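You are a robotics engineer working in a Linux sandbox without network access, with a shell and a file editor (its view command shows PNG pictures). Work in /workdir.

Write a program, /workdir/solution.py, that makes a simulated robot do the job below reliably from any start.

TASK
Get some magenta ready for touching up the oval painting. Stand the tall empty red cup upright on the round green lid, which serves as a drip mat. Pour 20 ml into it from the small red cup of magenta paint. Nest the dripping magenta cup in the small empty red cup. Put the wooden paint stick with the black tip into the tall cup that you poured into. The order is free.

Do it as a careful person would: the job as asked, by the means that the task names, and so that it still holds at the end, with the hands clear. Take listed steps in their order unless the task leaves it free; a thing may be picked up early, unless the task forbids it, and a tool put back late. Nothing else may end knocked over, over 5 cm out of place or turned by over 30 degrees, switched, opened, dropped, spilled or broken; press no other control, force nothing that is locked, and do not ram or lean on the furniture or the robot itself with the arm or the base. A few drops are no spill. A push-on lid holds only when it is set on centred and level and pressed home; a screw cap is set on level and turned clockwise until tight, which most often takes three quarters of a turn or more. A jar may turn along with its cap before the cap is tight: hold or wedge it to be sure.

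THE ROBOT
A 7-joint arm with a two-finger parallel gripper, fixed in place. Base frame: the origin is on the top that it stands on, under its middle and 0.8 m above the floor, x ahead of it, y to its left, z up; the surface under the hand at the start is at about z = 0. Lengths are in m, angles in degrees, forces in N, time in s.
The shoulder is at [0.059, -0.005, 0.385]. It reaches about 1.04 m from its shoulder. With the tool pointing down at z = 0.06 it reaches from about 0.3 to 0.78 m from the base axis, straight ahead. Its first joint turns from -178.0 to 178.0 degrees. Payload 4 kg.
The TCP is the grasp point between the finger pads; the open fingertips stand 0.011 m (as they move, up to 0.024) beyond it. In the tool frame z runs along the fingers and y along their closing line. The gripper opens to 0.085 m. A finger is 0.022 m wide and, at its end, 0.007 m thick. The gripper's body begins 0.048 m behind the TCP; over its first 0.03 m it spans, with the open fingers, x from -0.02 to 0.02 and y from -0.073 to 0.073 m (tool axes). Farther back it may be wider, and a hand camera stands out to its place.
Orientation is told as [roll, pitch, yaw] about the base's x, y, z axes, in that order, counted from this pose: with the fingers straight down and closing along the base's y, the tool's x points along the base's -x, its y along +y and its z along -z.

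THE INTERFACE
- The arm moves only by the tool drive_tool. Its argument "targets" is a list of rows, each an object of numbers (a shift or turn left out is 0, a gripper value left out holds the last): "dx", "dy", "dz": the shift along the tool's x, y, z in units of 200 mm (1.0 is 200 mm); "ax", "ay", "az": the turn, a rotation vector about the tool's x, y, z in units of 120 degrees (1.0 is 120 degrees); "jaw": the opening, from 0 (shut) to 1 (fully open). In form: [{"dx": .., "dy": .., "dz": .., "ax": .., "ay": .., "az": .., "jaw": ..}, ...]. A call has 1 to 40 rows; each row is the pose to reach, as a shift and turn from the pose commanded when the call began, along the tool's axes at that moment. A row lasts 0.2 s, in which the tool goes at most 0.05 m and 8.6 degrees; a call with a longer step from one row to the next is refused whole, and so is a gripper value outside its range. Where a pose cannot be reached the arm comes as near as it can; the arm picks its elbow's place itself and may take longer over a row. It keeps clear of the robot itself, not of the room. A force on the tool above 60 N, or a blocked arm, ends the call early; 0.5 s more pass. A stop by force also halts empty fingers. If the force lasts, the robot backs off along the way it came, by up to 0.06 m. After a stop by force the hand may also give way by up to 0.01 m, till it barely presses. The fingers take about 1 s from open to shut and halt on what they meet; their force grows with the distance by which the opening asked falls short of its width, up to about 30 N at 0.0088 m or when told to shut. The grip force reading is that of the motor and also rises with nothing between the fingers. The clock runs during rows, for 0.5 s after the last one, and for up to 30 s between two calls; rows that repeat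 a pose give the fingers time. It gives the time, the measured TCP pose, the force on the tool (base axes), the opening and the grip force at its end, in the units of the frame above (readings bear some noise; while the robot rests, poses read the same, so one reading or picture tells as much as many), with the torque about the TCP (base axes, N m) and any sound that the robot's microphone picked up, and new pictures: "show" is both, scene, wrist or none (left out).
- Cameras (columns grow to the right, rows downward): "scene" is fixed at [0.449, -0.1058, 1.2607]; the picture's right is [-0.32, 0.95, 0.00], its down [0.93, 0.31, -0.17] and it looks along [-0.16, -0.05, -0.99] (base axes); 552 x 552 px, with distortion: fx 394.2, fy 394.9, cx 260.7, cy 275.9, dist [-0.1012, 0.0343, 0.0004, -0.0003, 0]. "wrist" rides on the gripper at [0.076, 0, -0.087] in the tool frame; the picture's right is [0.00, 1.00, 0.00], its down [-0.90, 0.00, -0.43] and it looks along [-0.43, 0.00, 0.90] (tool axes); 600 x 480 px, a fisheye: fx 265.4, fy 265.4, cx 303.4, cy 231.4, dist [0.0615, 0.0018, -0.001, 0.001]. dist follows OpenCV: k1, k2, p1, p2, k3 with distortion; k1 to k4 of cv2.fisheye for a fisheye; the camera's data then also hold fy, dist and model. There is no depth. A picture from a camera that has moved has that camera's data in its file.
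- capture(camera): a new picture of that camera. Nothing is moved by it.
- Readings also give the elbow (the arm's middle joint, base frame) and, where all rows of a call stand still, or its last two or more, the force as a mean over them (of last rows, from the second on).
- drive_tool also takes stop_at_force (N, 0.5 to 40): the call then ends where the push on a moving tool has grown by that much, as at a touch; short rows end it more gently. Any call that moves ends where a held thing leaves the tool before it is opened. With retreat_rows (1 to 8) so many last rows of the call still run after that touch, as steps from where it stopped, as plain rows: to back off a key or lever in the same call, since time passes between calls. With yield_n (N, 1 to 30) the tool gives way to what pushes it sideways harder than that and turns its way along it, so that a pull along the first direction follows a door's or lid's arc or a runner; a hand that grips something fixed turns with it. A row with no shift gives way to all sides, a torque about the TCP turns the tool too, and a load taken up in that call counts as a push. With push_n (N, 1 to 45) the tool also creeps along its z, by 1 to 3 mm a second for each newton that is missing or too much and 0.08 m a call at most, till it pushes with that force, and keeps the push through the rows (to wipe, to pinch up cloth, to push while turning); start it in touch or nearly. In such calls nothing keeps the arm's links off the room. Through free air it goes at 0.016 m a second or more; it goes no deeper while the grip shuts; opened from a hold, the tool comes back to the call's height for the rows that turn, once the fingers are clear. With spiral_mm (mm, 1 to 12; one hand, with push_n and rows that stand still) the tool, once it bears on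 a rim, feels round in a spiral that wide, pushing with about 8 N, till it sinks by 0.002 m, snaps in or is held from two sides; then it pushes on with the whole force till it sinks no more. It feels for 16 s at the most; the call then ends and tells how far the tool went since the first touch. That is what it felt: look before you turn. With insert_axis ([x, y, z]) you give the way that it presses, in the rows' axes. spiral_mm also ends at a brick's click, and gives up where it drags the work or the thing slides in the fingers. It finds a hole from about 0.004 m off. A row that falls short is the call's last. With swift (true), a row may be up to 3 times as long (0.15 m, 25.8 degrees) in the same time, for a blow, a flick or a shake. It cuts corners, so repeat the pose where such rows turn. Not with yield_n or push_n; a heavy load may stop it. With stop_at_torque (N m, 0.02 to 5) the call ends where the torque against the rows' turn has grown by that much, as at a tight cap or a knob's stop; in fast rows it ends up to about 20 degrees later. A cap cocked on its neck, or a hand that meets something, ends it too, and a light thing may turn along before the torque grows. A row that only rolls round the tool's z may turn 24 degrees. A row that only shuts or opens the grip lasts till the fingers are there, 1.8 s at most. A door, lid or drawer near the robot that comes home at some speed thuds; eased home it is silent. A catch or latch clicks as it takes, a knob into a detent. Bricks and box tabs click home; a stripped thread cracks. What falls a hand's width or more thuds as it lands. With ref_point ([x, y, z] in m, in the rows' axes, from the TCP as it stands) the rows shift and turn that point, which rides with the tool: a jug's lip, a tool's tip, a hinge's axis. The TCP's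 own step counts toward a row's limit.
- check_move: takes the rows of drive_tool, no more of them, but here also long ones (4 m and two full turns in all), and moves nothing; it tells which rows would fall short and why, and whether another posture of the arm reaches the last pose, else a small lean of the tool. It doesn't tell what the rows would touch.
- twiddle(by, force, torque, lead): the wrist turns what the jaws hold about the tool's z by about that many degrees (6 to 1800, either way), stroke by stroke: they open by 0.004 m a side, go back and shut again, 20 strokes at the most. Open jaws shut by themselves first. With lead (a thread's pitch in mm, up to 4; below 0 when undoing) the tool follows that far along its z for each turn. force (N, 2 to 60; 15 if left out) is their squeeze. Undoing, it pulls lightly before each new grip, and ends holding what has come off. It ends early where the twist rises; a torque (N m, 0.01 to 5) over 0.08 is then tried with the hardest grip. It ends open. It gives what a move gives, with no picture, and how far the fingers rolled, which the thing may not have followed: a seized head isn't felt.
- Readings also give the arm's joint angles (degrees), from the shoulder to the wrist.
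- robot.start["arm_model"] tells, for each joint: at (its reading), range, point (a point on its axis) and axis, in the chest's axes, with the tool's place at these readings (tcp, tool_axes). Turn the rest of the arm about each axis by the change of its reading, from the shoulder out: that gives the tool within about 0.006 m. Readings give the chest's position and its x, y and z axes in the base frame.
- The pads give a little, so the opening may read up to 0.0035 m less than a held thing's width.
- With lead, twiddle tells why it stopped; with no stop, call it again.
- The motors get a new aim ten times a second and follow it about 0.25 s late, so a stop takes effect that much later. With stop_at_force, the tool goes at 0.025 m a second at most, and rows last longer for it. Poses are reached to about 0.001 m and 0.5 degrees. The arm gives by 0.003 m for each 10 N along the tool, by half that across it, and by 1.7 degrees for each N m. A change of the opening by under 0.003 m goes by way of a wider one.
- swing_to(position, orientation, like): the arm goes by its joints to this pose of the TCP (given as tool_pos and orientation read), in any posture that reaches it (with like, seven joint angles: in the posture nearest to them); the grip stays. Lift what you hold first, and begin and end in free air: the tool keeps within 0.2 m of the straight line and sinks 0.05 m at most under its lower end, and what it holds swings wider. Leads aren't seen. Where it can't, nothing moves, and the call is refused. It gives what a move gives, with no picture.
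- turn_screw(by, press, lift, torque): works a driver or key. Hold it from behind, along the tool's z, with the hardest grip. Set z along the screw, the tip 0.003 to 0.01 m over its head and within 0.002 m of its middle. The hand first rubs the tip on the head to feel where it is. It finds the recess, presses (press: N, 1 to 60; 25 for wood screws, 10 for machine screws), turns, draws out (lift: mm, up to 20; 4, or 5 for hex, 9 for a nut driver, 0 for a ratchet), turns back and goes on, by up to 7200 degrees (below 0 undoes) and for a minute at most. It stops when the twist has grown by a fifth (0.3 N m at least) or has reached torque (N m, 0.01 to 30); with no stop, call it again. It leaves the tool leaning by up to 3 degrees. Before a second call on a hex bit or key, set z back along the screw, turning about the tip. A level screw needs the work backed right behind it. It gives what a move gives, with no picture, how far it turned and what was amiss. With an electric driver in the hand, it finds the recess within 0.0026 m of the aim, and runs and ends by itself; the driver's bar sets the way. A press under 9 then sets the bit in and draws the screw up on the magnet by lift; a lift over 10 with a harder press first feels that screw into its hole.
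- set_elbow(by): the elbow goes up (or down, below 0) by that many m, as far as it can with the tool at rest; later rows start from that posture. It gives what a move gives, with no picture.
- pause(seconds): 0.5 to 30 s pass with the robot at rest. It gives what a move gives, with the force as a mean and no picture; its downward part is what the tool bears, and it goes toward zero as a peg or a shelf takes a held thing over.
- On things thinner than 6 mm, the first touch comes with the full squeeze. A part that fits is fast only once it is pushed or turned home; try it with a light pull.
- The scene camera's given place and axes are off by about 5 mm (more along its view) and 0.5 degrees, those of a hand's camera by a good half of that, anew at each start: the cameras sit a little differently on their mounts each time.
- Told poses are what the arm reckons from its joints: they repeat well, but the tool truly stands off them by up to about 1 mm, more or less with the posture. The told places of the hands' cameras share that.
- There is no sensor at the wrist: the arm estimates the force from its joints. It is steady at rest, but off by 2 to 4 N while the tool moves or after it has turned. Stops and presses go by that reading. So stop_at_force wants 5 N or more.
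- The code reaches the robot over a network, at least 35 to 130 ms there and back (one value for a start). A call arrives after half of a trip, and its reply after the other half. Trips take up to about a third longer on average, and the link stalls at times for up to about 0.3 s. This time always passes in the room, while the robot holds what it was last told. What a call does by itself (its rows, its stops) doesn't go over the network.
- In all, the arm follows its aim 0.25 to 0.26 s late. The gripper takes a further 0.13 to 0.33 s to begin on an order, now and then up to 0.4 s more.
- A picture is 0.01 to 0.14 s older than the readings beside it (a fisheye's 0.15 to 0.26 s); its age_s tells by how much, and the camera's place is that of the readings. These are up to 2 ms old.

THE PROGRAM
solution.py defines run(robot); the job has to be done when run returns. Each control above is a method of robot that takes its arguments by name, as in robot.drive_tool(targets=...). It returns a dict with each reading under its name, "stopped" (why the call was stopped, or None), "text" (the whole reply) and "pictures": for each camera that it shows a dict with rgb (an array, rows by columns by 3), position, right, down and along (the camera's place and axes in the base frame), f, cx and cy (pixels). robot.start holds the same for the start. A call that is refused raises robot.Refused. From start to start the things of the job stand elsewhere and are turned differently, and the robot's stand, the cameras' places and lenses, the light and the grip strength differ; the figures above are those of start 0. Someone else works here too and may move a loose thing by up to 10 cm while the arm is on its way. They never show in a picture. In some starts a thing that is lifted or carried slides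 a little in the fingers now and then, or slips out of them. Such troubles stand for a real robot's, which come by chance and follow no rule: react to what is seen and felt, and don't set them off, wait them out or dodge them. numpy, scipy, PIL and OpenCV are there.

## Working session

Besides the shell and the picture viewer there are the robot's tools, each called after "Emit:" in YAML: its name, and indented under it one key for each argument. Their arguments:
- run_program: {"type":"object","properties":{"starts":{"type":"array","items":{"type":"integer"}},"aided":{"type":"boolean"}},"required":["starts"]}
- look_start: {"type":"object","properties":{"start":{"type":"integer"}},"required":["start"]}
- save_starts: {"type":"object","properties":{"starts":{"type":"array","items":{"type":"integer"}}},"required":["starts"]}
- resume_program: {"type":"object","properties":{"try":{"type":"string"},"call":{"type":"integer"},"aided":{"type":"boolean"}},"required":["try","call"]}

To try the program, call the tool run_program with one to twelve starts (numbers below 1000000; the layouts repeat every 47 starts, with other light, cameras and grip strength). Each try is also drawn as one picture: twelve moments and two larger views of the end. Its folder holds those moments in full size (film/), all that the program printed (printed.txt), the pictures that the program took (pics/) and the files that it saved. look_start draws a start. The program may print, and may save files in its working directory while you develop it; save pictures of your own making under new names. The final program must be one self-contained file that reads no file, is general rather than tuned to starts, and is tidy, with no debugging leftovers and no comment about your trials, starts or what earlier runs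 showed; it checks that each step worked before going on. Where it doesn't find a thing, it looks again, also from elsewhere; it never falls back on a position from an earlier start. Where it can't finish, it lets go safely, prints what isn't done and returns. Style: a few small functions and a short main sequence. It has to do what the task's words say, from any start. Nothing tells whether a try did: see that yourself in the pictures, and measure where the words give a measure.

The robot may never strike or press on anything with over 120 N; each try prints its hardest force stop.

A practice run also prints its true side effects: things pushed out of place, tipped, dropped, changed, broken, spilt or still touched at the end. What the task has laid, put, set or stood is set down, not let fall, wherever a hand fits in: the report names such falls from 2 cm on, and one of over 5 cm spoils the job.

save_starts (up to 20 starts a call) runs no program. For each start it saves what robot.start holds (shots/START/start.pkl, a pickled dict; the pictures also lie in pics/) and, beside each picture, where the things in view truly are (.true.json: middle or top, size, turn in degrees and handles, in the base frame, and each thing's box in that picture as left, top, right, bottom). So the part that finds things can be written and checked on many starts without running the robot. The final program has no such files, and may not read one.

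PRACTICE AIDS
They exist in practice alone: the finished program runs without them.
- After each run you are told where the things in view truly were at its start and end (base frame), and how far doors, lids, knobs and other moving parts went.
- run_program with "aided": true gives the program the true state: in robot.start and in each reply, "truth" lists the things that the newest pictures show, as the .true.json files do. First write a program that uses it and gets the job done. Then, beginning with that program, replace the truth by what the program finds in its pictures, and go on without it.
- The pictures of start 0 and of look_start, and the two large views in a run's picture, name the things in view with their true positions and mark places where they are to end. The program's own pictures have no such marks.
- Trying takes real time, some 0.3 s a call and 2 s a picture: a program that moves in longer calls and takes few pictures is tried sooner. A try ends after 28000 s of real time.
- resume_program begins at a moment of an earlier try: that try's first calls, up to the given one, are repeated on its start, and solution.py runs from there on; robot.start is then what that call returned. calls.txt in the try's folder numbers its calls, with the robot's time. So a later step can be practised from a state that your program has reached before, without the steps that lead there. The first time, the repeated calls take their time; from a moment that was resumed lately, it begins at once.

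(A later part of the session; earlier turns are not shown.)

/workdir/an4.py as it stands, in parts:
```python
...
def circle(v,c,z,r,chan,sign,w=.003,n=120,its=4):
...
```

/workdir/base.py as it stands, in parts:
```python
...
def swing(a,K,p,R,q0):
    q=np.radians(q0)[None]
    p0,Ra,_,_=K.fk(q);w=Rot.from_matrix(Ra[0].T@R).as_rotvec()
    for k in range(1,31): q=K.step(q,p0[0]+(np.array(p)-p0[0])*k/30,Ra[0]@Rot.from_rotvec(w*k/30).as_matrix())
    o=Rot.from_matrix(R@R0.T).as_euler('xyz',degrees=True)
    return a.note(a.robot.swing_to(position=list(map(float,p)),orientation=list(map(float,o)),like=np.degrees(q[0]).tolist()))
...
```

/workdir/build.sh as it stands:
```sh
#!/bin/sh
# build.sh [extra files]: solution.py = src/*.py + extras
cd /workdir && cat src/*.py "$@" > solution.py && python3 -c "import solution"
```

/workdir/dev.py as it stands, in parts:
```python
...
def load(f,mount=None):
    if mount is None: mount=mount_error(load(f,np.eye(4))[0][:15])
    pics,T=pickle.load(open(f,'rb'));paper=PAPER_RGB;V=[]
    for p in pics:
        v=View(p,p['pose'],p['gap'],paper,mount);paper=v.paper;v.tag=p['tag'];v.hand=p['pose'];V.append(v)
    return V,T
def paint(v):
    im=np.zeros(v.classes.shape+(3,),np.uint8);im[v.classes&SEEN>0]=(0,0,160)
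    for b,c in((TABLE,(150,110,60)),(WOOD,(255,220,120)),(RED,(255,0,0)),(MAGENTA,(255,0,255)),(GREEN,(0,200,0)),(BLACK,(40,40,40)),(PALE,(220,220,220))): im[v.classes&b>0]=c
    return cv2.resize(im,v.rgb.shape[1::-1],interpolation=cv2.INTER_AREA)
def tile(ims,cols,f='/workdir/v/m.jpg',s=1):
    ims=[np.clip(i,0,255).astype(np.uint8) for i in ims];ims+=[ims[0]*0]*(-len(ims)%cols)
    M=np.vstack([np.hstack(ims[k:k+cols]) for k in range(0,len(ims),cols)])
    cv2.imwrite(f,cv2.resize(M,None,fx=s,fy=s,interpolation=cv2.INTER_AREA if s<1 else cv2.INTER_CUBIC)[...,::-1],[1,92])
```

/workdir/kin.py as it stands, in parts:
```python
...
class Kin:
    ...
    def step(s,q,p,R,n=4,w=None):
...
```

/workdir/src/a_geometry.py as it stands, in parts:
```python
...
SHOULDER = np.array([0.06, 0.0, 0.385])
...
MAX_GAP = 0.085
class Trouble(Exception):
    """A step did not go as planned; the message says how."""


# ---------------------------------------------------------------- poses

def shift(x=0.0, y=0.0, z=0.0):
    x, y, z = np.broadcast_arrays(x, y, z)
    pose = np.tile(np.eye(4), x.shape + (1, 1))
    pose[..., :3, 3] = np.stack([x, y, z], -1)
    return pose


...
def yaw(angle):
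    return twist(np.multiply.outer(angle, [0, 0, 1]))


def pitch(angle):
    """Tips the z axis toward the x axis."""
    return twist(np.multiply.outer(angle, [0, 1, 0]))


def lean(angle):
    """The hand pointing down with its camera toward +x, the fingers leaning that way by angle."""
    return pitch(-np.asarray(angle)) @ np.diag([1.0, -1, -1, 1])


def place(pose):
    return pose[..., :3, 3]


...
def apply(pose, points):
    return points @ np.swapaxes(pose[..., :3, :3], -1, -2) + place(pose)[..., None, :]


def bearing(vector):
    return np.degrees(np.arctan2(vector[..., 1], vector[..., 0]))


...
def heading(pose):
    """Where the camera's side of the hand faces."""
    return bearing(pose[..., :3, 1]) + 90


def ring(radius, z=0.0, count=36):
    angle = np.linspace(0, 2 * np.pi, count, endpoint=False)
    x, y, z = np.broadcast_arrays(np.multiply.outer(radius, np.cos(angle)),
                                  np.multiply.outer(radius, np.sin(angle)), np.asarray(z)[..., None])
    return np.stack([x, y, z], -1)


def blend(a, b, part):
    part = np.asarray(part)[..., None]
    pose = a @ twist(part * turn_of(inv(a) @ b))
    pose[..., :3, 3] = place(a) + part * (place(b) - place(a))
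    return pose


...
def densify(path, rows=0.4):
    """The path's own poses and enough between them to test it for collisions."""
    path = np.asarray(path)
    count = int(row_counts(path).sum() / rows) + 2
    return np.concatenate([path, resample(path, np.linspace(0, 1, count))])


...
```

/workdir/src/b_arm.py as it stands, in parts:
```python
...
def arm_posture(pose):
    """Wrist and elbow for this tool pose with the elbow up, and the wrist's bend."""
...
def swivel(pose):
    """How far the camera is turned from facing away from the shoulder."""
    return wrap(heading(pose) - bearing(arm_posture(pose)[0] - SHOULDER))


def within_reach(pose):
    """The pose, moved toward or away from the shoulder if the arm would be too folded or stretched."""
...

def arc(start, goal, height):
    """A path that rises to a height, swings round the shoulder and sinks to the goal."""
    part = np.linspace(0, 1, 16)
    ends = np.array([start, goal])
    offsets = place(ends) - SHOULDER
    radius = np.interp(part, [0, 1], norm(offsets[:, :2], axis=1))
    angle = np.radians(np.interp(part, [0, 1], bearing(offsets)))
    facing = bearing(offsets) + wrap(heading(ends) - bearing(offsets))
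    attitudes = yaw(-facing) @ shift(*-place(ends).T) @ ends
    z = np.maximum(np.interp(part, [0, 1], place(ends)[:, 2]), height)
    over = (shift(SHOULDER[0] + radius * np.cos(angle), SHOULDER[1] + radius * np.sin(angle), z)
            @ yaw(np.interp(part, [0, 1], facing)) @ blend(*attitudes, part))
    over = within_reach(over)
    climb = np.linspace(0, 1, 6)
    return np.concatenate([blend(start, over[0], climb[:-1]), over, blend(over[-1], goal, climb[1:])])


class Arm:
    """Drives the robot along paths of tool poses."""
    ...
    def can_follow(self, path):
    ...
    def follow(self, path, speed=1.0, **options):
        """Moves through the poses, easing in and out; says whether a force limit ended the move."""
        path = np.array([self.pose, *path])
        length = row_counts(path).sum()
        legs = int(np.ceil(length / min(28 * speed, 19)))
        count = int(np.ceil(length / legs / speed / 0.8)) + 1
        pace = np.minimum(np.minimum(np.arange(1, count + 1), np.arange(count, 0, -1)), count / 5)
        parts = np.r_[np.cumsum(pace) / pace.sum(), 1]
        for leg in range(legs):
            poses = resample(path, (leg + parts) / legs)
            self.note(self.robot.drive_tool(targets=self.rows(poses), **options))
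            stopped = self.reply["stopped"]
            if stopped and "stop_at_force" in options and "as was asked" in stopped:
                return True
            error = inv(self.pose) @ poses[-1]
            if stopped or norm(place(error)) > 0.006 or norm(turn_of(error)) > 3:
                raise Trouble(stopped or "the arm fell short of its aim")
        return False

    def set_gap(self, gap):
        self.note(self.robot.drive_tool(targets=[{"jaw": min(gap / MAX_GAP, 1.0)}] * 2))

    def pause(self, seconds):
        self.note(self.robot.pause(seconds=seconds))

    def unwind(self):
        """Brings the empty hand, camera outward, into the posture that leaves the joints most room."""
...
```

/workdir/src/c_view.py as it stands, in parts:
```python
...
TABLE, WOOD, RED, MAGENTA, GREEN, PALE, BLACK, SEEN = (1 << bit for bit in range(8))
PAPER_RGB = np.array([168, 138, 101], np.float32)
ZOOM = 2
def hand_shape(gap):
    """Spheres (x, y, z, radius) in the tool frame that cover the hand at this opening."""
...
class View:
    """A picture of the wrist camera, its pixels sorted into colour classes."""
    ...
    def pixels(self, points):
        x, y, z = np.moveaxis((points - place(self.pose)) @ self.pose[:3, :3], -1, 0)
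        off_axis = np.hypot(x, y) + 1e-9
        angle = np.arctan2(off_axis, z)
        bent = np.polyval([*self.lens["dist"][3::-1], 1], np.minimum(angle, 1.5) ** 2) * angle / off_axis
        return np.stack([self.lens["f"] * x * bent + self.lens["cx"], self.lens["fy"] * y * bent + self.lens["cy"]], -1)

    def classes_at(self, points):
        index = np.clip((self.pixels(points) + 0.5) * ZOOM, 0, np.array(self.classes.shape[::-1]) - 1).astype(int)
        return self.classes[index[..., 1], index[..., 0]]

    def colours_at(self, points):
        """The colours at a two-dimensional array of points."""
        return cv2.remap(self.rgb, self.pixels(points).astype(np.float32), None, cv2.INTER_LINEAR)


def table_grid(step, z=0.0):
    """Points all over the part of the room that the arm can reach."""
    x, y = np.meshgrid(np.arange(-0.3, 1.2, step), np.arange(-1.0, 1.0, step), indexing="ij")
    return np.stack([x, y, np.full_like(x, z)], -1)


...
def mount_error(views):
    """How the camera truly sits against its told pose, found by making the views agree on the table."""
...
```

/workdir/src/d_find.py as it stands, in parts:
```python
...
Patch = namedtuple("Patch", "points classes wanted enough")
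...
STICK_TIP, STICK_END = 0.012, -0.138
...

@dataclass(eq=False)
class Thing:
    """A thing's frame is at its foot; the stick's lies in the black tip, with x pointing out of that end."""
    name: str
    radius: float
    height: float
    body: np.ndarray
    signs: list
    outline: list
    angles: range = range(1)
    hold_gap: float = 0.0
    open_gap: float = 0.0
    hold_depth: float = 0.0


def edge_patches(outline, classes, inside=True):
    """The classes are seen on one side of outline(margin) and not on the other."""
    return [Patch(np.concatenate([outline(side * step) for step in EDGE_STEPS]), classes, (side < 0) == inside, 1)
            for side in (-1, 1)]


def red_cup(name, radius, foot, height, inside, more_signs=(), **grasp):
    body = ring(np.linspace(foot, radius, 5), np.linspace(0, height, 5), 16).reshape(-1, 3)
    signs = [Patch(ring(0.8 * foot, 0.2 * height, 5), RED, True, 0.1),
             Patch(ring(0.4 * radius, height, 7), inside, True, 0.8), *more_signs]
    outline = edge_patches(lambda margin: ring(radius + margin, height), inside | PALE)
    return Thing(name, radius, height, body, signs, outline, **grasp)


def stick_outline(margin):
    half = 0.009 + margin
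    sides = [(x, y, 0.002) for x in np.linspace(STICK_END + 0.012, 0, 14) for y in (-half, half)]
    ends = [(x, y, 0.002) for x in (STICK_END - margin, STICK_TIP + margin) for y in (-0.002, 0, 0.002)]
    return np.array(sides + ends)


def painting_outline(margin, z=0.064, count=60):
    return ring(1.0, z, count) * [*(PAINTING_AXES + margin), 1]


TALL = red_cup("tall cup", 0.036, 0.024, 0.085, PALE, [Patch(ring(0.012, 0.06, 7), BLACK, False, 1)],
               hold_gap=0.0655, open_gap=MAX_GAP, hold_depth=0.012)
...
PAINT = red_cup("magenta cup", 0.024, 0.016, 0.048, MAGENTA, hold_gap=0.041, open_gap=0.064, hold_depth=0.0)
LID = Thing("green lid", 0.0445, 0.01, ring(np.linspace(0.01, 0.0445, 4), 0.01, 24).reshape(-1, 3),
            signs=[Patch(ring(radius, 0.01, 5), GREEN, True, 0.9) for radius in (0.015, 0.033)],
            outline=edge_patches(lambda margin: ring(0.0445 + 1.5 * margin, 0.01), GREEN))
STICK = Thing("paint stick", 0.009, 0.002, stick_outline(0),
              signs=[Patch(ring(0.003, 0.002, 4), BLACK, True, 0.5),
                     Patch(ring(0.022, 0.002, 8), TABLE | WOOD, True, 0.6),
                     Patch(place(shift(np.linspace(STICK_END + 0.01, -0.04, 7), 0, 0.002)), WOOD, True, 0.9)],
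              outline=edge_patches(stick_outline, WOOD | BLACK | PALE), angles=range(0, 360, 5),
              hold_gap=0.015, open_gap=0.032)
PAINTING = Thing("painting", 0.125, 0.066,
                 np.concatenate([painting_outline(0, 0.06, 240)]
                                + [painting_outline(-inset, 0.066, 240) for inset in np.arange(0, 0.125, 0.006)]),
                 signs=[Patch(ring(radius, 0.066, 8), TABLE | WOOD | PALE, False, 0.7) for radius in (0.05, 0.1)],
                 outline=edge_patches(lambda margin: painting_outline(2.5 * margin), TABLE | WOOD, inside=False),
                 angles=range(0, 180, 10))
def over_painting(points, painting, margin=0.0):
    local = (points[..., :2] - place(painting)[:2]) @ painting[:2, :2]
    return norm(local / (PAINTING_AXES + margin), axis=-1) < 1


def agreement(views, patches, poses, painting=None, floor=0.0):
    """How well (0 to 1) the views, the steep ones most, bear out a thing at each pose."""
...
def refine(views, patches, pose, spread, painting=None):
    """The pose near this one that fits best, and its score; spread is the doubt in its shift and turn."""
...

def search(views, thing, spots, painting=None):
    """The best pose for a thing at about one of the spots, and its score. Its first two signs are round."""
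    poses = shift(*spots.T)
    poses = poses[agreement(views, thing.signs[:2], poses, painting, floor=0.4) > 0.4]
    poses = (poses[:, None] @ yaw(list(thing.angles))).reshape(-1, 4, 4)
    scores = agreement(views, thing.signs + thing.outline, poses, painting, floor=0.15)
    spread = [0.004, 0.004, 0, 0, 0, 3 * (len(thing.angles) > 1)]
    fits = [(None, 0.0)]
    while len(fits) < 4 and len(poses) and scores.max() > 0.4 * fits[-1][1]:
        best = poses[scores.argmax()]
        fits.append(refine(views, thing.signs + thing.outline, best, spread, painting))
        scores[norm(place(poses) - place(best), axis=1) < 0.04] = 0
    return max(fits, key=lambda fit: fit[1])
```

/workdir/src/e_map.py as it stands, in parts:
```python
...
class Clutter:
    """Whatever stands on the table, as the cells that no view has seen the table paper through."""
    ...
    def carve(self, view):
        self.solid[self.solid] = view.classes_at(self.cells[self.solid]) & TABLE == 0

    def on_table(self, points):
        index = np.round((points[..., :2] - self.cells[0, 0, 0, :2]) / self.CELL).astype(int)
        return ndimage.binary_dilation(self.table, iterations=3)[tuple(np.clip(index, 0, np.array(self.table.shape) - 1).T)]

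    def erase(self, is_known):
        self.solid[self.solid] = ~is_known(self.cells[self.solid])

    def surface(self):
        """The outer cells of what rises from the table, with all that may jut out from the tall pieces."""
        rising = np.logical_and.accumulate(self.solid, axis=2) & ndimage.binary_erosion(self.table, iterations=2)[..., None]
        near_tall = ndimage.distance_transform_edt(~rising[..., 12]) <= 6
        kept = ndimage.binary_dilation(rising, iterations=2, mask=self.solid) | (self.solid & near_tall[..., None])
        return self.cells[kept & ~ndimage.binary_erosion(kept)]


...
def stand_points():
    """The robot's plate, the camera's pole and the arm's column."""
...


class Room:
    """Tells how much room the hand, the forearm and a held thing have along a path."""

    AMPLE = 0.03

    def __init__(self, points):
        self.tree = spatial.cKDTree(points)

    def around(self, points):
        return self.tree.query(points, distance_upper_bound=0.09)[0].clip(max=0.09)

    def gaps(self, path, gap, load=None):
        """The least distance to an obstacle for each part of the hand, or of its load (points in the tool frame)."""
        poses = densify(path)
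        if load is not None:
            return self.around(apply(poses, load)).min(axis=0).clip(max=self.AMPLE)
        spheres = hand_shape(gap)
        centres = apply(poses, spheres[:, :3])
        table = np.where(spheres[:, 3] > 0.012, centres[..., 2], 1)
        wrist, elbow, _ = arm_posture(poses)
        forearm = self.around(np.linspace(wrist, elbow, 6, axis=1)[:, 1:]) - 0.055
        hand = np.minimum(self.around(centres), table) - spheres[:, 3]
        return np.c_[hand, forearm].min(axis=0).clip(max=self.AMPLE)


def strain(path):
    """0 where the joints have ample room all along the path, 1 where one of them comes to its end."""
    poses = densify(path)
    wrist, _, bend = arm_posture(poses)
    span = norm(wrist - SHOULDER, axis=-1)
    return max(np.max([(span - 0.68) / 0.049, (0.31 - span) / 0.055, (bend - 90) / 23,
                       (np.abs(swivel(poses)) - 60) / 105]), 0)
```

```bash
cd /workdir
cp -r src src_v1
python3 - <<'E'
import re
def sub(f,a,b):
    s=open(f).read(); assert s.count(a)==1,(f,a,s.count(a)); open(f,'w').write(s.replace(a,b))
sub('src/a_geometry.py','''    """A step did not go as planned; the message says how."""
''','''    """A step did not go as planned; the message says how."""


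class Lost(Trouble):
    """The thing is not in the fingers."""


class Stuck(Trouble):
    """The step cannot go on from the present grip, or with the thing lying as it does."""
''')
sub('src/b_arm.py','''            error = inv(self.pose) @ poses[-1]
''','''            if stopped and "left the tool" in stopped:
                raise Lost(stopped)
            error = inv(self.pose) @ poses[-1]
''')
sub('src/b_arm.py','''[{"jaw": min(gap / MAX_GAP, 1.0)}] * 2))
''','''[{"jaw": min(gap / MAX_GAP, 1.0)}]))
        self.pause(1.0)
''')
sub('src/b_arm.py','''def arc(start, goal, height):
    """A path that rises to a height, swings round the shoulder and sinks to the goal."""
''','''def swing(start, goal, height):
    """A path round the shoulder from above the start to above the goal, nowhere lower than the height."""
''')
sub('src/b_arm.py','''    over = (shift(SHOULDER[0] + radius * np.cos(angle), SHOULDER[1] + radius * np.sin(angle), z)
            @ yaw(np.interp(part, [0, 1], facing)) @ blend(*attitudes, part))
    over = within_reach(over)
    climb''','''    return within_reach(shift(SHOULDER[0] + radius * np.cos(angle), SHOULDER[1] + radius * np.sin(angle), z)
                        @ yaw(np.interp(part, [0, 1], facing)) @ blend(*attitudes, part))


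def arc(start, goal, height):
    over = swing(start, goal, height)
    climb''')
sub('src/c_view.py','''    def classes_at(self, points):''','''    def hide(self, points):
        """Leaves out the part of the picture that a body with these points covers."""
        hull = cv2.convexHull((ZOOM * self.pixels(points)).astype(np.int32))
        cv2.fillConvexPoly(self.classes, hull, 0)
        cv2.polylines(self.classes, [hull], True, 0, 6 * ZOOM)

    def classes_at(self, points):''')
s=open('src/d_find.py').read()
a=s.index('@dataclass');b=s.index('def edge_patches')
s=s[:a]+'''@dataclass(eq=False)
class Thing:
    """A thing's frame is at its foot; the stick's lies in the black tip, with x pointing out of that end."""
    name: str
    radius: float
    height: float
    body: np.ndarray
    signs: list  # what shows it whichever way it is turned
    outline: list
    flank: tuple = ()  # what shows only from the side
    angles: range = range(1)
    open_gap: float = 0.0
    hold_gap: float = 0.0
    sag: float = 0.0  # how far it may sink in the fingers when it is lifted


'''+s[b:]
a=s.index('def red_cup');b=s.index('def stick_outline')
s=s[:a]+'''def red_cup(name, radius, foot, height, inside, **grasp):
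    body = ring(np.linspace(foot, radius, 5), np.linspace(0, height, 5), 16).reshape(-1, 3)
    signs = [Patch(ring(0.4 * radius, height, 7), inside, True, 0.8),
             Patch(ring(0.3 * radius, 0.7 * height, 7), BLACK, False, 1)]
    outline = edge_patches(lambda margin: ring(radius + margin, height), inside | PALE)
    flank = (Patch(ring(0.8 * foot, 0.2 * height, 5), RED, True, 0.1),)
    return Thing(name, radius, height, body, signs, outline, flank, **grasp)


'''+s[b:]
a=s.index('TALL = red_cup');b=s.index('LID = Thing')
s=s[:a]+'''TALL = red_cup("tall cup", 0.036, 0.024, 0.085, PALE, open_gap=0.082, hold_gap=0.0645, sag=0.018)
SPARE = red_cup("small empty cup", 0.024, 0.016, 0.048, PALE, open_gap=0.064, hold_gap=0.0415)
PAINT = red_cup("magenta cup", 0.024, 0.016, 0.048, MAGENTA, open_gap=0.064, hold_gap=0.0405)
'''+s[b:]
s=s.replace('''                     Patch(ring(0.022, 0.002, 8), TABLE | WOOD, True, 0.6),
                     Patch(place(shift(np.linspace(STICK_END + 0.01, -0.04, 7), 0, 0.002)), WOOD, True, 0.9)],
              outline=edge_patches(stick_outline, WOOD | BLACK | PALE), angles=range(0, 360, 5),
              hold_gap=0.015, open_gap=0.032)''','''                     Patch(ring(0.022, 0.002, 8), TABLE | WOOD, True, 0.6)],
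              outline=[Patch(place(shift(np.linspace(STICK_END + 0.01, -0.04, 7), 0, 0.002)), WOOD, True, 0.9),
                       *edge_patches(stick_outline, WOOD | BLACK | PALE)],
              angles=range(0, 360, 5), open_gap=0.032, hold_gap=0.0147)''')
a=s.index('def search(')
s=s[:a]+'''def search(views, thing, spots, painting=None, more_signs=()):
    """The best pose for a thing at about one of the spots, and its score."""
    signs = [*more_signs, *thing.signs]
    poses = shift(*spots.T)
    poses = poses[agreement(views, signs, poses, painting, floor=0.4) > 0.4]
    poses = (poses[:, None] @ yaw(list(thing.angles))).reshape(-1, 4, 4)
    scores = agreement(views, signs + thing.outline, poses, painting, floor=0.15)
    spread = [0.004, 0.004, 0, 0, 0, 3 * (len(thing.angles) > 1)]
    fits = [(None, 0.0)]
    while len(fits) < 4 and len(poses) and scores.max() > 0.4 * fits[-1][1]:
        best = poses[scores.argmax()]
        fits.append(refine(views, signs + thing.outline, best, spread, painting))
        scores[norm(place(poses) - place(best), axis=1) < 0.04] = 0
    return max(fits, key=lambda fit: fit[1])
'''
open('src/d_find.py','w').write(s)
s=open('src/e_map.py').read()
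a=s.index('class Room');b=s.index('def strain')
s=s[:a]+'''class Room:
    """Tells how much room the hand, the forearm and a held thing have along a path."""

    def __init__(self, points):
        self.tree = spatial.cKDTree(points)

    def around(self, points, ample):
        return self.tree.query(points, distance_upper_bound=ample)[0].clip(max=ample)

    def hand_gaps(self, path, gap, ample):
        """The least distance to an obstacle, up to ample, for each part of the hand and the forearm."""
        poses = densify(path)
        spheres = hand_shape(gap)
        centres = apply(poses, spheres[:, :3])
        table = np.where(spheres[:, 3] > 0.012, centres[..., 2], 1)
        wrist, elbow, _ = arm_posture(poses)
        forearm = self.around(np.linspace(wrist, elbow, 6, axis=1)[:, 1:], ample + 0.055) - 0.055
        hand = np.minimum(self.around(centres, ample + 0.055), table) - spheres[:, 3]
        return np.c_[hand, forearm].min(axis=0).clip(max=ample)

    def load_gap(self, path, load, ample):
        """The same for a held thing, given as points in the tool frame."""
        return self.around(apply(densify(path), load), ample).min()


'''+s[b:]
open('src/e_map.py','w').write(s)
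E
cat > src/f_bench.py <<'E'


# ---------------------------------------------------------------- looking and planning

# The way to the work and the way out are tool poses; grip is the tool's pose in the frame of the thing handled.
Move = namedtuple("Move", "anchor grip way_in way_out")
HEADINGS = np.arange(0, 360, 10)
FOUND = 0.4
WORK_ROOM, TRAVEL_ROOM = 0.03, 0.045


def from_shoulder(angle, radius, z, side=0.0):
    return shift(*SHOULDER[:2]) @ yaw(angle) @ shift(radius, side, z)


def middle(thing, pose):
    return place(pose @ shift((STICK_TIP + STICK_END) / 2 if thing is STICK else 0))


def load_of(thing, grip):
    """The held thing as points in the tool frame."""
    return apply(inv(grip), np.unique(np.r_[thing.body, thing.body - [0, 0, thing.sag]], axis=0))


class Bench:
    """What the robot knows of the table, of the thing in its hand and of how far the job has come."""

    def __init__(self, arm):
        self.arm = arm
        self.paper, self.mount = PAPER_RGB, np.eye(4)
        self.clutter = None
        self.poses = {}
        self.held = self.grip = self.way_back = None
        self.poured = self.pouring_angle = 0.0
        self.stick_is_in = False

    def shoot(self):
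        return self.arm.robot.capture(camera="wrist")["pictures"]["wrist"], self.arm.pose, self.arm.gap

    def develop(self, shot):
        view = View(*shot, self.paper, self.mount)
        self.paper = view.paper
        if self.clutter:
            self.clutter.carve(view)
        return view

    def look(self):
        return self.develop(self.shoot())

    def visit(self, poses, count):
        """Pictures from the first poses that the arm can reach, keeping above all clutter."""
        shots = []
        for pose in poses:
            path = arc(self.arm.pose, within_reach(pose), 0.3)
            if len(shots) < count and self.arm.can_follow(path):
                self.arm.follow(path)
                shots.append(self.shoot())
        return shots

    def sweep(self, offset=0):
        """Pictures of the whole table."""
        angles = np.array([-80, -40, 0, 40, 80]) + offset
        near = from_shoulder(angles, 0.32, 0.36) @ yaw([-30, 50, -50, 50, -10]) @ lean(0)
        far = from_shoulder(angles[::-1], 0.5, 0.36) @ lean(30)
        return self.visit([*near, *far], 10)

    def inspect(self, target, count):
        """Views of a place on the table from above, the hand being empty."""
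        offset = target - SHOULDER
        radius = norm(offset[:2])
        attitude = lean(np.interp(radius, [0.35, 0.7, 0.9], [5, 25, 45]))
        stations = [(-0.13, 0.12), (-0.13, -0.12), (-0.06, 0), (0.03, -0.1), (0.03, 0.1), (0.1, 0)]
        poses = [from_shoulder(bearing(offset), radius + out, 0.29, side) @ attitude for out, side in stations]
        return [self.develop(shot) for shot in self.visit(poses, count)]

    def survey(self):
        """Calibrates the camera, maps the clutter and finds the painting and the things of the job."""
        shots = self.sweep()
        self.mount = mount_error([self.develop(shot) for shot in shots])
        views = [self.develop(shot) for shot in shots]
        self.clutter = Clutter(views)
        for thing in (PAINTING, TALL, PAINT, SPARE, LID, STICK):
            self.search_table(thing, views)

    def search(self, thing, views, spots, least_score, more_signs=()):
        """Notes where the thing is, if it shows at one of the spots; says whether it does."""
        painting = None if thing is PAINTING else self.poses.get(PAINTING)
        if thing is SPARE and TALL in self.poses:
            spots = spots[norm((spots - place(self.poses[TALL]))[:, :2], axis=1) > TALL.radius + 0.01]
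        pose, score = search(views, thing, spots, painting, more_signs)
        if score > least_score:
            self.poses[thing] = pose
        return score > least_score

    def search_table(self, thing, views):
        spots = table_grid(0.025 if thing is PAINTING else 0.008).reshape(-1, 3)
        return self.search(thing, views, spots[self.clutter.on_table(spots)], 0.6 * FOUND, thing.flank)

    def search_near(self, thing, views):
        """Looks for the thing as far from its last place as someone may have moved it."""
        spots = np.mgrid[-0.15:0.15:0.006, -0.15:0.15:0.006, 0:1].reshape(3, -1).T
        return self.search(thing, views, place(self.poses[thing]) + spots[norm(spots, axis=1) < 0.15], FOUND)

    def locate(self, thing, count=2):
        """Finds the thing afresh: near its last place, else anywhere on the table."""
        for offset in (15, -15, None):
            if thing in self.poses and self.search_near(thing, self.inspect(middle(thing, self.poses[thing]), count)):
                return self.poses[thing]
            if offset:
                self.search_table(thing, [self.develop(shot) for shot in self.sweep(offset)])
        raise Trouble(f"the {thing.name} is not to be seen")

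    def confirm(self, thing, views):
        """Refines the thing's pose from close views; says whether it is still where it was."""
        spread = [0.003, 0.003, 0, 0, 0, 1.5 * (thing is STICK)]
        pose, score = refine(views, thing.outline, self.poses[thing], spread, self.poses.get(PAINTING))
        still = score > FOUND and norm(place(pose) - place(self.poses[thing])) < 0.012
        if still:
            self.poses[thing] = pose
        return still

    def stands_on(self, thing, base, tolerance):
        if thing is self.held or thing not in self.poses or base not in self.poses:
            return False
        return norm((place(self.poses[thing]) - place(self.poses[base]))[:2]) < tolerance

    def room(self, *ignored):
        """All obstacles but the held thing and the ignored ones."""
        clutter = self.clutter
        clutter.erase(over_stand)
        points = [stand_points()]
        for thing, pose in self.poses.items():
            if thing is self.held:
                continue
            body = apply(pose, thing.body)
            footprint = spatial.cKDTree(body[:, :2])
            clutter.erase(lambda cells: footprint.query(cells[:, :2], distance_upper_bound=0.014)[0] < 1)
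            if thing not in ignored:
                points.append(body)
        return Room(np.concatenate(points + [clutter.surface()]))

    def travel(self, room, goal, then=()):
        """Goes to the goal by the lowest clear way, if the arm can do that and then go on; says whether it can."""
        arm = self.arm
        for height in np.arange(0.1, 0.42, 0.04):
            over = swing(arm.pose, goal, height)
            gap = room.hand_gaps(over, arm.gap, TRAVEL_ROOM).min()
            if self.held:
                gap = min(gap, room.load_gap(over, load_of(self.held, self.grip), TRAVEL_ROOM))
            if gap > TRAVEL_ROOM - 0.001:
                break
        way = arc(arm.pose, goal, height)
        if not arm.can_follow([*way, *then]):
            return False
        arm.follow(way, 0.55 if self.held else 1.0)
        return True

    def approach(self, ranking):
        """Brings the hand to the start of the best move that the arm can make, and returns that move."""
        room = self.room()
        for _, move in ranking[:25]:
            if self.travel(room, move.way_in[0], [*move.way_in[1:], *move.way_out]):
                return move
        raise Stuck("the hand has no clear way there")


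def cost(room, thing, move, taking=False):
    """Near 0 for a move with ample room, infinite for one that cannot be made."""
    path = np.array([*move.way_in, *move.way_out])
    effort = strain(path)
    if effort > 1:
        return np.inf
    overhead = within_reach(shift(z=0.12) @ path[0])
    gaps = room.hand_gaps([overhead, *path], thing.open_gap, WORK_ROOM)
    if move.grip is not None:
        carried = [move.way_in[-1], *move.way_out] if taking else move.way_in
        gaps = np.r_[gaps, room.load_gap(carried, apply(inv(move.grip), thing.body), WORK_ROOM)]
    if gaps.min() < -0.006:
        return np.inf
    crowding = (1 - gaps / WORK_ROOM) ** 2
    return crowding.max() + 3 * crowding.mean() + 1500 * max(0.003 - gaps.min(), 0) + 0.6 * effort ** 3


def ranked(room, thing, moves, taking=False):
    costs = [cost(room, thing, move, taking) for move in moves]
    return [(costs[index], moves[index]) for index in np.argsort(costs) if np.isfinite(costs[index])]
E
cat > src/g_skills.py <<'E'


# ---------------------------------------------------------------- moves

# A held thing goes along path, in the target's frame; from aside metres away the camera sees the target beside it.
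Job = namedtuple("Job", "thing target path aside spins")
NESTED_HEIGHT = 0.026
CUP_FLOOR = 0.0015
TARGET_ML = 20.0


def upright(pose):
    return shift(*place(pose))


def backed(pose, distance=0.07):
    return pose @ shift(z=-distance)


def way_from_painting(bench, thing, wanted):
    """The shortest shift that takes a round thing's middle the wanted distance from the painting's edge."""
    if PAINTING not in bench.poses or thing is STICK:
        return np.zeros(3)
    spot, painting = place(bench.poses[thing]), bench.poses[PAINTING]
    offsets = (spot - apply(painting, painting_outline(0, 0, 720))) * [1, 1, 0]
    nearest = offsets[norm(offsets, axis=1).argmin()]
    side = -1 if over_painting(spot, painting) else 1
    return side * nearest / norm(nearest) * max(wanted - side * norm(nearest), 0)


def fingertip(tilt):
    """The leaning hand with the lowest corner of its nearly shut fingertips at the origin."""
    return lean(tilt) @ shift(0.011 * np.sign(tilt), 0, -0.0235)


def cradle_grips():
    """The thin tall cup is not squeezed: the pads close round its narrow part, and it hangs between their edges."""
    return [(shift(-0.0035, 0, 0.051) @ lean(tilt) @ shift(-0.011, 0, -0.005), abs(tilt - 42) / 200)
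            for tilt in (35, 42, 50, 57)]


def rim_grips(tilts):
    return [(shift(z=PAINT.height + 0.001) @ lean(tilt), abs(tilt - 20) / 100) for tilt in tilts]


def stick_grips():
    return [(shift(-0.11) @ yaw(turn) @ fingertip(tilt), abs(tilt * (1 - turn / 90) - 35) / 100 + turn / 400)
            for turn in (0, 180) for tilt in (-45, -30, -15, 15, 30, 45)]


def taking_moves(bench, thing, grip):
    aside = way_from_painting(bench, thing, thing.radius + 0.012)
    lifts = [shift(z=0.004), shift(*aside[:2], 0.004), shift(*aside[:2], 0.075)]
    moves = []
    for anchor in [np.eye(4)] if thing is STICK else yaw(HEADINGS):
        grasp = bench.poses[thing] @ anchor @ grip
        moves.append(Move(anchor, grip, [backed(grasp), grasp], [lift @ grasp for lift in lifts]))
    return moves


def setting_path(height):
    return shift(z=height + np.array([0.075, 0.035, 0]))


def pouring_path(last):
    """The magenta cup tipping up to this angle with its lip low over the tall cup."""
    angles = np.linspace(0, last, 9)
    rise = np.minimum(PAINT.height * np.cos(np.radians(angles)), 0.022 / np.tan(np.radians(angles + 9)))
    return shift(-0.01, 0, TALL.height + 0.008 + rise) @ pitch(angles) @ shift(-PAINT.radius, 0, -PAINT.height)


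def dipping_path():
    """The stick going in steeply and then leaning toward the rim."""
    stages = [(0.004, TALL.height + 0.03, 12), (0.008, 0.015, 12), (0.012, CUP_FLOOR + 0.004, 24)]
    return np.array([shift(x, 0, z) @ pitch(90 - slant) @ shift(-STICK_TIP) for x, z, slant in stages])


STAND = Job(TALL, LID, setting_path(LID.height), 0.14, [0])
POUR = Job(PAINT, TALL, pouring_path(66), 0.06, [0, 180])
NEST = Job(PAINT, SPARE, setting_path(NESTED_HEIGHT), 0.07, [0])
DIP = Job(STICK, TALL, dipping_path(), 0.03, [0])


def job_ranking(bench, room, job, grip):
    moves = []
    for spun in yaw(job.spins) @ grip:
        for anchor in yaw(HEADINGS):
            work = bench.poses[job.target] @ anchor @ job.path @ spun
            moves.append(Move(anchor, spun, work, [work[0] if job is POUR else backed(work[-1])]))
    return ranked(room, job.thing, moves)


def with_lookouts(bench, job, move):
    """The move, begun from each of the places where the held thing does not hide the target."""
    start = move.way_in[0]
    over = shift(*place(bench.poses[job.target])[:2], place(start)[2])
    spots = over @ yaw(heading(start) + np.array([[180], [120], [240]])) @ shift([job.aside, 1.4 * job.aside], 0, [0.01, 0.08])
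    return [move._replace(way_in=[shift(*spot - place(start)) @ start, *move.way_in]) for spot in place(spots).reshape(-1, 3)]


# ---------------------------------------------------------------- skills

def reach_in(arm, way_in, to_touch):
    """Goes to the last pose, gently at the end; with to_touch, on until the fingertips meet what lies there."""
    goal = way_in[-1]
    arm.follow([way_in[0], backed(goal, 0.04)], 0.5)
    if arm.follow([shift(z=0.005 * to_touch) @ goal], 0.12, stop_at_force=10):
        raise Trouble("the hand met something on its way in")
    if to_touch and not arm.follow([shift(z=-0.005) @ goal], 0.025, stop_at_force=5):
        raise Trouble("the fingertips found nothing to touch")


def go_for(bench, thing, ranking):
    """Approaches the thing, looks at it once more and returns the move, fitted to where it is."""
    planned = bench.poses[thing]
    move = bench.approach(ranking)
    if not bench.confirm(thing, [bench.look()]):
        raise Trouble(f"the {thing.name} is no longer where it was")
    change = bench.poses[thing] @ inv(planned)
    return move._replace(way_in=change @ np.array(move.way_in), way_out=change @ np.array(move.way_out))


def grasp(bench, thing, grips, jobs):
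    """Takes hold of the thing with the grip that best suits both the taking and the jobs; returns the way out."""
    room = bench.room(thing)
    rooms = [bench.room(thing, job.target) for job in jobs]
    ranking = []
    for grip, dislike in grips:
        options = ranked(room, thing, taking_moves(bench, thing, grip), taking=True)
        for job, job_room in zip(jobs, rooms) if options else []:
            dislike += min((price for price, _ in job_ranking(bench, job_room, job, grip)), default=np.inf)
        ranking += [(price + dislike, move) for price, move in options if np.isfinite(dislike)]
    bench.arm.set_gap(thing.open_gap)
    move = go_for(bench, thing, sorted(ranking, key=lambda option: option[0]))
    reach_in(bench.arm, move.way_in, to_touch=thing is STICK)
    bench.arm.set_gap(thing.hold_gap)
    bench.held, bench.way_back = thing, move.way_out[::-1]
    bench.grip = inv(bench.poses[thing] @ move.anchor) @ bench.arm.pose
    feel_hold(bench)
    return move.way_out


def take(bench, thing, grips, jobs):
    bench.arm.follow(grasp(bench, thing, grips, jobs), 0.25)
    check_hold(bench, bench.look())


def feel_hold(bench):
    """A squeezed thing keeps the fingers a little wider than they were told."""
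    thing = bench.held
    if not thing.sag and not 0.001 < bench.arm.gap - thing.hold_gap < 0.009:
        raise Lost(f"the fingers do not hold the {thing.name}")


def check_hold(bench, view):
    """Sees that the thing is in the fingers and notes it if it has slid; says whether the grip is unchanged."""
    feel_hold(bench)
    thing, grip = bench.held, bench.grip
    pivot = shift(*place(grip))
    patches = [patch._replace(points=apply(inv(pivot), patch.points)) for patch in thing.outline]
    expected = bench.arm.pose @ inv(grip) @ shift(z=-thing.sag / 2) @ pivot
    _, before = refine([view], patches, expected, [0.001, 0.001, 0.001, 0, 0, 0.5 * (thing is STICK)])
    pose, score = refine([view], patches, expected, [0.004, 0.001, 0.005, 2, 7, 2 * (thing is STICK)])
    bench.debug = (before, score, inv(expected) @ pose)
    if max(before, score) < 0.3:
        raise Lost(f"the {thing.name} is not in the fingers")
    view.hide(apply(pose @ inv(pivot), thing.body))
    if not thing.sag and score > before + 0.15:
        bench.grip = pivot @ inv(pose) @ bench.arm.pose
    return bench.grip is grip


def release(bench, pose):
    """Lets go of the held thing, which then stands at the pose, and backs away."""
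    thing = bench.held
    bench.arm.set_gap(thing.open_gap)
    bench.poses[thing], bench.held = pose, None
    bench.arm.follow([backed(bench.arm.pose)], 0.3)


def put_back(bench):
    """Sets the held thing down where it was taken from."""
    above, low, _ = bench.way_back
    if not bench.travel(bench.room(), above, [low]):
        raise Trouble(f"the {bench.held.name} cannot be put back")
    bench.arm.follow([shift(z=-0.004) @ low], 0.1, stop_at_force=5)
    release(bench, bench.poses[bench.held])


def bring(bench, job):
    """Carries the held thing to where the job's target is in view; returns the target's frame and that view."""
    for _ in range(4):
        room = bench.room(job.target)
        best = job_ranking(bench, room, job, bench.grip)[:12]
        move = bench.approach(ranked(room, job.thing, [way for _, move in best for way in with_lookouts(bench, job, move)]))
        bench.grip = move.grip
        view = bench.look()
        steady = check_hold(bench, view)
        if not bench.confirm(job.target, [view]):
            if not bench.search_near(job.target, [view]):
                break
        elif steady:
            return bench.poses[job.target] @ move.anchor, view
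    raise Stuck(f"the {job.target.name} is not to be seen")


def slide(bench, thing, spot, travel):
    """Presses the fingertips on a spot of a flat thing (in its frame) and draws it over the table."""
    arm = bench.arm
    touches = (upright(bench.poses[thing] @ shift(*spot, thing.height)) @ yaw(HEADINGS)[:, None]
               @ np.array([fingertip(tilt) for tilt in (-15, 15, 30, 45)])).reshape(-1, 4, 4)
    moves = [Move(None, None, [backed(touch), touch], shift(*travel) @ [touch, backed(touch)]) for touch in touches]
    arm.set_gap(0.0)
    reach_in(arm, go_for(bench, thing, ranked(bench.room(thing), thing, moves)).way_in, to_touch=True)
    pressed = shift(z=-0.0012) @ arm.pose
    arm.follow([pressed, shift(*travel) @ pressed], 0.08)
    arm.follow([backed(arm.pose)], 0.3)
    arm.set_gap(MAX_GAP)
    bench.poses[thing] = shift(*travel) @ bench.poses[thing]


def tip(bench, frame, angle):
    """Tips the magenta cup over the tall one until no more runs out, and lets it drip off there."""
    arm = bench.arm
    path = frame @ pouring_path(angle) @ bench.grip
    arm.follow(path[:5], 0.4)
    arm.follow(path[5:], 0.2)
    arm.pause(8)
    arm.follow(path[:2:-1], 0.4)
    arm.pause(2)
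    arm.follow(path[2::-1], 0.4)


def paint_volume(view, cup):
    """Millilitres in the tall cup at this pose, from the height at which its wall meets the paint."""
    heights = np.arange(-0.01, 0.04, 0.0002)
    radii = 0.0237 + 0.13 * heights
    colours = view.colours_at(apply(cup, ring(radii, heights, 72).reshape(-1, 3)).reshape(len(heights), 72, 3))
    tint = 1 - colours[..., 1] / (colours[..., 0] + 1)
    if np.median(tint[0]) < 0.5:
        return 0.0
    green = colours[..., 1]
    half = (np.median(green[:10]) + np.median(green[-20:], axis=0)) / 2
    level = np.median(heights[np.argmax(green > half, axis=0)])
    wet = (heights > CUP_FLOOR) & (heights <= level)
    return 1e6 * np.sum(np.pi * radii[wet] ** 2 * 0.0002)
E
cat > src/h_job.py <<'E'


# ---------------------------------------------------------------- the job

def clear_lid(bench):
    """Draws the lid out from under the painting far enough for the tall cup to stand on its middle."""
    for _ in range(3):
        bench.locate(LID)
        travel = way_from_painting(bench, LID, TALL.radius + 0.01)
        if norm(travel) < 0.006:
            return
        slide(bench, LID, 0.018 * travel[:2] / norm(travel), travel)
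    raise Trouble("the lid stays under the painting")


def look_at_tall_cup(bench):
    """Finds the tall cup and the lid under it."""
    views = bench.inspect(place(bench.poses[TALL]), 2)
    if not bench.search_near(TALL, views):
        raise Trouble("the tall cup is not to be seen")
    for view in views:
        view.hide(apply(bench.poses[TALL], TALL.body))
    if not bench.confirm(LID, views) and not bench.search_near(LID, views):
        del bench.poses[LID]
    if not bench.stands_on(TALL, LID, LID.radius):
        bench.poses[TALL][2, 3] = 0


def stand_tall_cup(bench):
    if bench.held is not TALL:
        if not bench.stands_on(TALL, LID, LID.radius):
            clear_lid(bench)
        bench.locate(TALL, 3)
        take(bench, TALL, cradle_grips(), [STAND])
    frame, _ = bring(bench, STAND)
    path = frame @ STAND.path @ bench.grip
    bench.arm.follow(path[:2], 0.4)
    bench.arm.follow(path[2:], 0.1, stop_at_force=8)
    release(bench, upright(frame @ STAND.path[-1]))
    look_at_tall_cup(bench)


def clear_spare(bench):
    """Sets the small empty cup just clear of the painting if it stands under it."""
    bench.locate(SPARE)
    travel = way_from_painting(bench, SPARE, SPARE.radius + 0.012)
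    if norm(travel) > 0.006:
        way_out = grasp(bench, SPARE, rim_grips((-40, -30, -20, 10, 20, 30, 40, 50)), [])
        bench.arm.follow([*way_out[:2], shift(z=-0.004) @ way_out[1]], 0.1)
        release(bench, shift(*travel) @ bench.poses[SPARE])


def take_paint(bench, jobs):
    if bench.held is not PAINT:
        clear_spare(bench)
        bench.locate(PAINT)
        take(bench, PAINT, rim_grips((10, 20, 30, 40)), jobs)


def pour_paint(bench):
    take_paint(bench, [POUR, NEST])
    frame, view = bring(bench, POUR)
    paint_volume(view, bench.poses[TALL])
    tip(bench, frame, 60)
    frame, view = bring(bench, POUR)
    paint_volume(view, bench.poses[TALL])
    bench.poured = 20


def nest_cups(bench):
    take_paint(bench, [NEST])
    frame, _ = bring(bench, NEST)
    path = frame @ NEST.path @ bench.grip
    bench.arm.follow(path[:2], 0.3)
    touched = bench.arm.follow([shift(z=-0.008) @ path[2]], 0.06, stop_at_force=5)
    if not touched or place(bench.arm.pose)[2] > place(path[2])[2] + 0.009:
        raise Trouble("the magenta cup does not sink into the empty one")
    release(bench, upright(frame @ NEST.path[-1]))
    if not bench.confirm(PAINT, [bench.look()]):
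        del bench.poses[PAINT]


def add_stick(bench):
    if bench.held is not STICK:
        inward = (SHOULDER - place(bench.locate(STICK))) * [1, 1, 0]
        try:
            take(bench, STICK, stick_grips(), [DIP])
        except Stuck:
            slide(bench, STICK, (-0.1, 0), 0.1 * inward / norm(inward))
            return
    frame, _ = bring(bench, DIP)
    path = frame @ DIP.path @ bench.grip
    bench.arm.follow(path[:1], 0.5)
    bench.arm.follow(path[1:], 0.2)
    release(bench, frame @ DIP.path[-1])
    look_at_tall_cup(bench)
    bench.stick_is_in = True


def steps_left(bench):
    """The steps still to do, those with the held thing first."""
    steps = [(stand_tall_cup, TALL, bench.stands_on(TALL, LID, 0.012)),
             (pour_paint, PAINT, bench.poured > TARGET_ML - 1),
             (nest_cups, PAINT, bench.stands_on(PAINT, SPARE, 0.008)),
             (add_stick, STICK, bench.stick_is_in)]
    return [step for step, thing, done in sorted(steps, key=lambda step: step[1] is not bench.held) if not done]


def recover(bench, trouble):
    """Gets the hand clear, and empty unless the step can go on with what it holds."""
    arm = bench.arm
    try:
        if bench.held and isinstance(trouble, Lost):
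            release(bench, bench.poses[bench.held])
        elif bench.held and isinstance(trouble, Stuck):
            put_back(bench)
        elif place(arm.pose)[2] < 0.15:
            arm.follow([shift(z=0.06) @ arm.pose if bench.held else backed(arm.pose)], 0.3)
        if not bench.held:
            arm.follow([within_reach(shift(z=max(0.3 - place(arm.pose)[2], 0.01)) @ arm.pose)], 0.7)
    except Trouble as further:
        print(f"While getting clear: {further}")
    if not bench.held:
        arm.set_gap(MAX_GAP)
        arm.unwind()


def run(robot):
    bench = Bench(Arm(robot))
    bench.arm.unwind()
    bench.survey()
    tries = []
    while (steps := steps_left(bench)) and tries.count(steps[0]) < 5:
        tries.append(steps[0])
        try:
            steps[0](bench)
        except Trouble as trouble:
            print(f"{steps[0].__name__}: {trouble}")
            recover(bench, trouble)
    if steps:
        recover(bench, Stuck())
        print("Not done:", ", ".join(step.__name__ for step in steps))
E
cat > t8.py <<'E'
from dev import *
class FakeArm: gap=.085
def mk(f):
    V,T=load(f);b=Bench(FakeArm());b.clutter=Clutter(V[:10])
    for th in (PAINTING,TALL,PAINT,SPARE,LID,STICK): b.search_table(th,V[:10])
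    for v in V[10:]: b.clutter.carve(v)
    return b,V,T
def hmap(b,T,S):
    C=b.clutter;H=np.zeros(C.table.shape);ij=np.round((S[:,:2]-C.cells[0,0,0,:2])/.01).astype(int);np.maximum.at(H,tuple(ij.T),S[:,2])
    im=cv2.applyColorMap((np.clip(H/.27,0,1)*255).astype(np.uint8),cv2.COLORMAP_TURBO)[...,::-1].copy();im[(H==0)]=255;im[(H==0)&~C.table]=180
    im=cv2.resize(im,None,fx=3,fy=3,interpolation=cv2.INTER_NEAREST)
    for n,t in T.items(): cv2.circle(im,(int((t['centre'][1]+1.005)*300),int((t['centre'][0]+.305)*300)),int(min(t.get('size',[0,0])[:2])*150),(255,0,255) if 'mix' in n else (0,0,0),1)
    return im
def fmt(r): return '%5.2f/%4.0f/%-2d'%(r[0][0],swivel(r[0][1].way_in[-1]),len(r)) if r else '     -       '
if __name__=='__main__':
    ims=[]
    for f in sorted(glob.glob(sys.argv[1])):
        b,V,T=mk(f);print(f);t=time.time()
        ims.append(hmap(b,T,b.room().tree.data))
        def show(th,grips,jobs):
            room=b.room(th);R=[ranked(room,th,taking_moves(b,th,g),True) for g,_ in grips]
            grips=[g for g,r in zip(grips,R) if r or th is not STICK];R=[r for r in R if r or th is not STICK]
            print(' take',*map(fmt,R))
            for j in jobs: room=b.room(th,j.target);print(' job ',*[fmt(job_ranking(b,room,j,g)) for g,_ in grips])
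        show(TALL,cradle_grips(),[STAND])
        b.poses[TALL]=b.poses[LID]@shift(z=.01)
        show(PAINT,rim_grips((10,20,30,40)),[POUR,NEST])
        show(STICK,stick_grips(),[DIP]);print(' %.0fs'%(time.time()-t))
    tile(ims,3)
E
./build.sh && python3 t8.py 'runs/018_*/pics.pkl'
```

```text
runs/018_start0/pics.pkl
 take      -        13.71/ -70/1   0.71/ -86/2   0.55/ -89/3 
 job   0.00/  -6/20  0.00/  -6/18  0.00/  -7/18  0.00/  -7/17
 take  0.00/  14/33  0.00/ -24/32  0.02/ -55/29  0.07/ -62/13
 job   0.00/ -54/27  0.00/  43/22  0.00/ -68/18  0.04/ -74/8 
 job   0.15/-124/15  0.11/-116/16  0.13/-117/15  0.14/-118/12
 take  0.40/ 145/1   0.63/ 153/1   0.83/ 160/1   1.13/ 163/1   0.31/ -20/1   0.21/ -27/1   0.20/ -35/1 
 job  10.91/ 111/5   0.62/  90/14  0.61/ -84/16  0.61/  81/17  0.61/  51/18  0.61/  57/16 10.88/ -69/5 
 6s
runs/018_start10/pics.pkl
 take  0.21/ -81/9   0.22/ -85/8   0.23/ -90/8   0.29/-103/6 
 job   0.00/ -46/15  0.00/ -48/14  0.00/ -50/14  0.00/ -52/14
 take  0.28/  10/23  0.29/  24/22  0.41/  27/17  0.62/  46/8 
 job       -         0.00/   7/14  0.00/ -54/9       -       
 job   9.05/  89/32 10.17/ 141/32 10.46/  90/32 10.60/ 138/23
 take  0.08/ -39/1   0.00/ -45/1   0.23/ 135/1   0.30/ 141/1   0.41/ 146/1 
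 job  10.89/ 113/6   0.65/ 102/12  0.61/ -40/14 10.79/ -67/8       -       
 8s
runs/018_start26/pics.pkl
 take      -         5.20/ -42/6   0.29/ -29/7   0.49/ -31/3 
 job   1.32/ 159/3   1.34/ 161/4   1.36/ 162/5   1.38/ 163/6 
 take  0.06/ -82/32  0.07/ -80/25  0.08/ -89/22  0.11/ -97/20
 job   1.02/ 135/3   0.84/ 140/7   3.18/ 159/2       -       
 job   0.53/-133/13  0.43/ 119/15  0.45/ 120/13  0.46/ 121/11
 take  0.35/ 148/1   0.44/ 154/1   0.55/ 161/1   0.60/ 164/1   0.00/ -16/1   0.00/ -19/1   0.00/ -26/1   0.03/ -32/1 
 job  11.57/  34/1   0.88/  34/9   0.62/ -57/15  0.62/ -54/12  0.79/ 119/8   0.80/ 123/9   0.94/ 136/9  11.52/-146/1 
 6s
runs/018_start35/pics.pkl
 take      -             -             -        15.04/ -38/1 
 job   3.23/ 126/19  3.26/ 130/18  3.29/ 133/9   3.32/ 135/10
 take  0.00/  49/32  0.00/  55/32  0.00/ -49/32  0.00/  53/30
 job   0.03/  45/29  0.06/  49/28  0.10/  54/16  0.14/  61/10
 job   0.00/ -37/33  0.00/  62/31  0.01/ -75/24  0.03/  90/23
 take  0.48/-142/1   0.35/-147/1   0.40/-152/1   0.49/-158/1   0.38/  22/1   0.00/  28/1   0.00/  33/1   0.01/  38/1 
 job       -        10.82/ -57/5   0.61/ -58/7   0.61/  52/25  0.75/-115/19  0.80/ 122/15 10.98/ 123/5       -       
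 9s
runs/018_start38/pics.pkl
 take      -             -         8.58/  -2/1   3.93/ -16/2 
 job   0.09/ 108/19  0.12/ 114/19  0.15/ 119/19  0.15/ 117/16
 take  0.02/ -60/32  0.02/ -66/32  0.02/ -48/32  0.21/  40/25
 job   0.02/  44/29  0.05/  47/27  0.09/ -47/20  0.10/ -53/12
 job   2.73/ -55/33  2.74/ -62/32  2.77/ -70/26  2.81/ -78/24
 take  0.54/ 161/1   0.60/ 165/1   0.05/ -10/1   0.00/ -11/1   0.00/ -15/1   0.00/ -19/1   0.49/ -23/1 
 job  10.81/ -64/6   0.61/ -56/16  0.71/-105/19  0.74/ 115/19  0.77/ 115/16 10.95/ 116/6       -       
 5s
runs/018_start8/pics.pkl
 take      -             -         2.80/  35/1   1.40/  36/3 
 job   0.03/ -92/21  0.05/ -98/22  0.08/-104/21  0.08/ 103/20
 take  0.04/ -15/32  0.06/ -17/32  0.08/  -5/32  0.57/ 156/23
 job   0.00/  31/49  0.01/ -37/35  0.02/ -40/27  0.03/ -44/19
 job   0.00/ -52/32  0.00/  71/26  0.02/ -81/24  0.03/ -89/20
 take  0.00/   4/1   0.00/   4/1   0.01/   5/1 
 job   0.71/ 106/14 10.88/ 100/5       -       
 6s
```

```bash
cd /workdir && cat > t9.py <<'E'
from t8 import *
ims=[]
for s in (35,38,8):
    b,V,T=mk(f'runs/018_start{s}/pics.pkl');c=place(b.poses[TALL]);print(s,c,len(V))
    S=b.room(TALL).tree.data
    H=np.zeros((60,60));ij=np.round((S[:,:2]-c[:2]+.3)/.01).astype(int);ok=((ij>=0)&(ij<60)).all(1);np.maximum.at(H,tuple(ij[ok].T),S[ok,2])
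    im=cv2.applyColorMap((np.clip(H/.27,0,1)*255).astype(np.uint8),cv2.COLORMAP_TURBO)[...,::-1].copy();im[H==0]=255
    im=cv2.resize(im,(480,480),interpolation=cv2.INTER_NEAREST);cv2.circle(im,(244,244),29,(255,0,255),2)
    d=(SHOULDER-c)[:2];d/=norm(d);cv2.arrowedLine(im,(244,244),(int(244+100*d[1]),int(244+100*d[0])),(0,0,0),1)
    k=np.argsort([norm(place(v.pose)-c) for v in V])[:2]
    ims+=[np.hstack([im,V[k[0]].rgb,V[k[1]].rgb])]
tile(ims,1,s=.8)
E
python3 t9.py
```

```text
35 [ 0.467 -0.799  0.   ] 15
38 [ 0.975 -0.301  0.   ] 15
8 [ 0.875 -0.221  0.   ] 15
```

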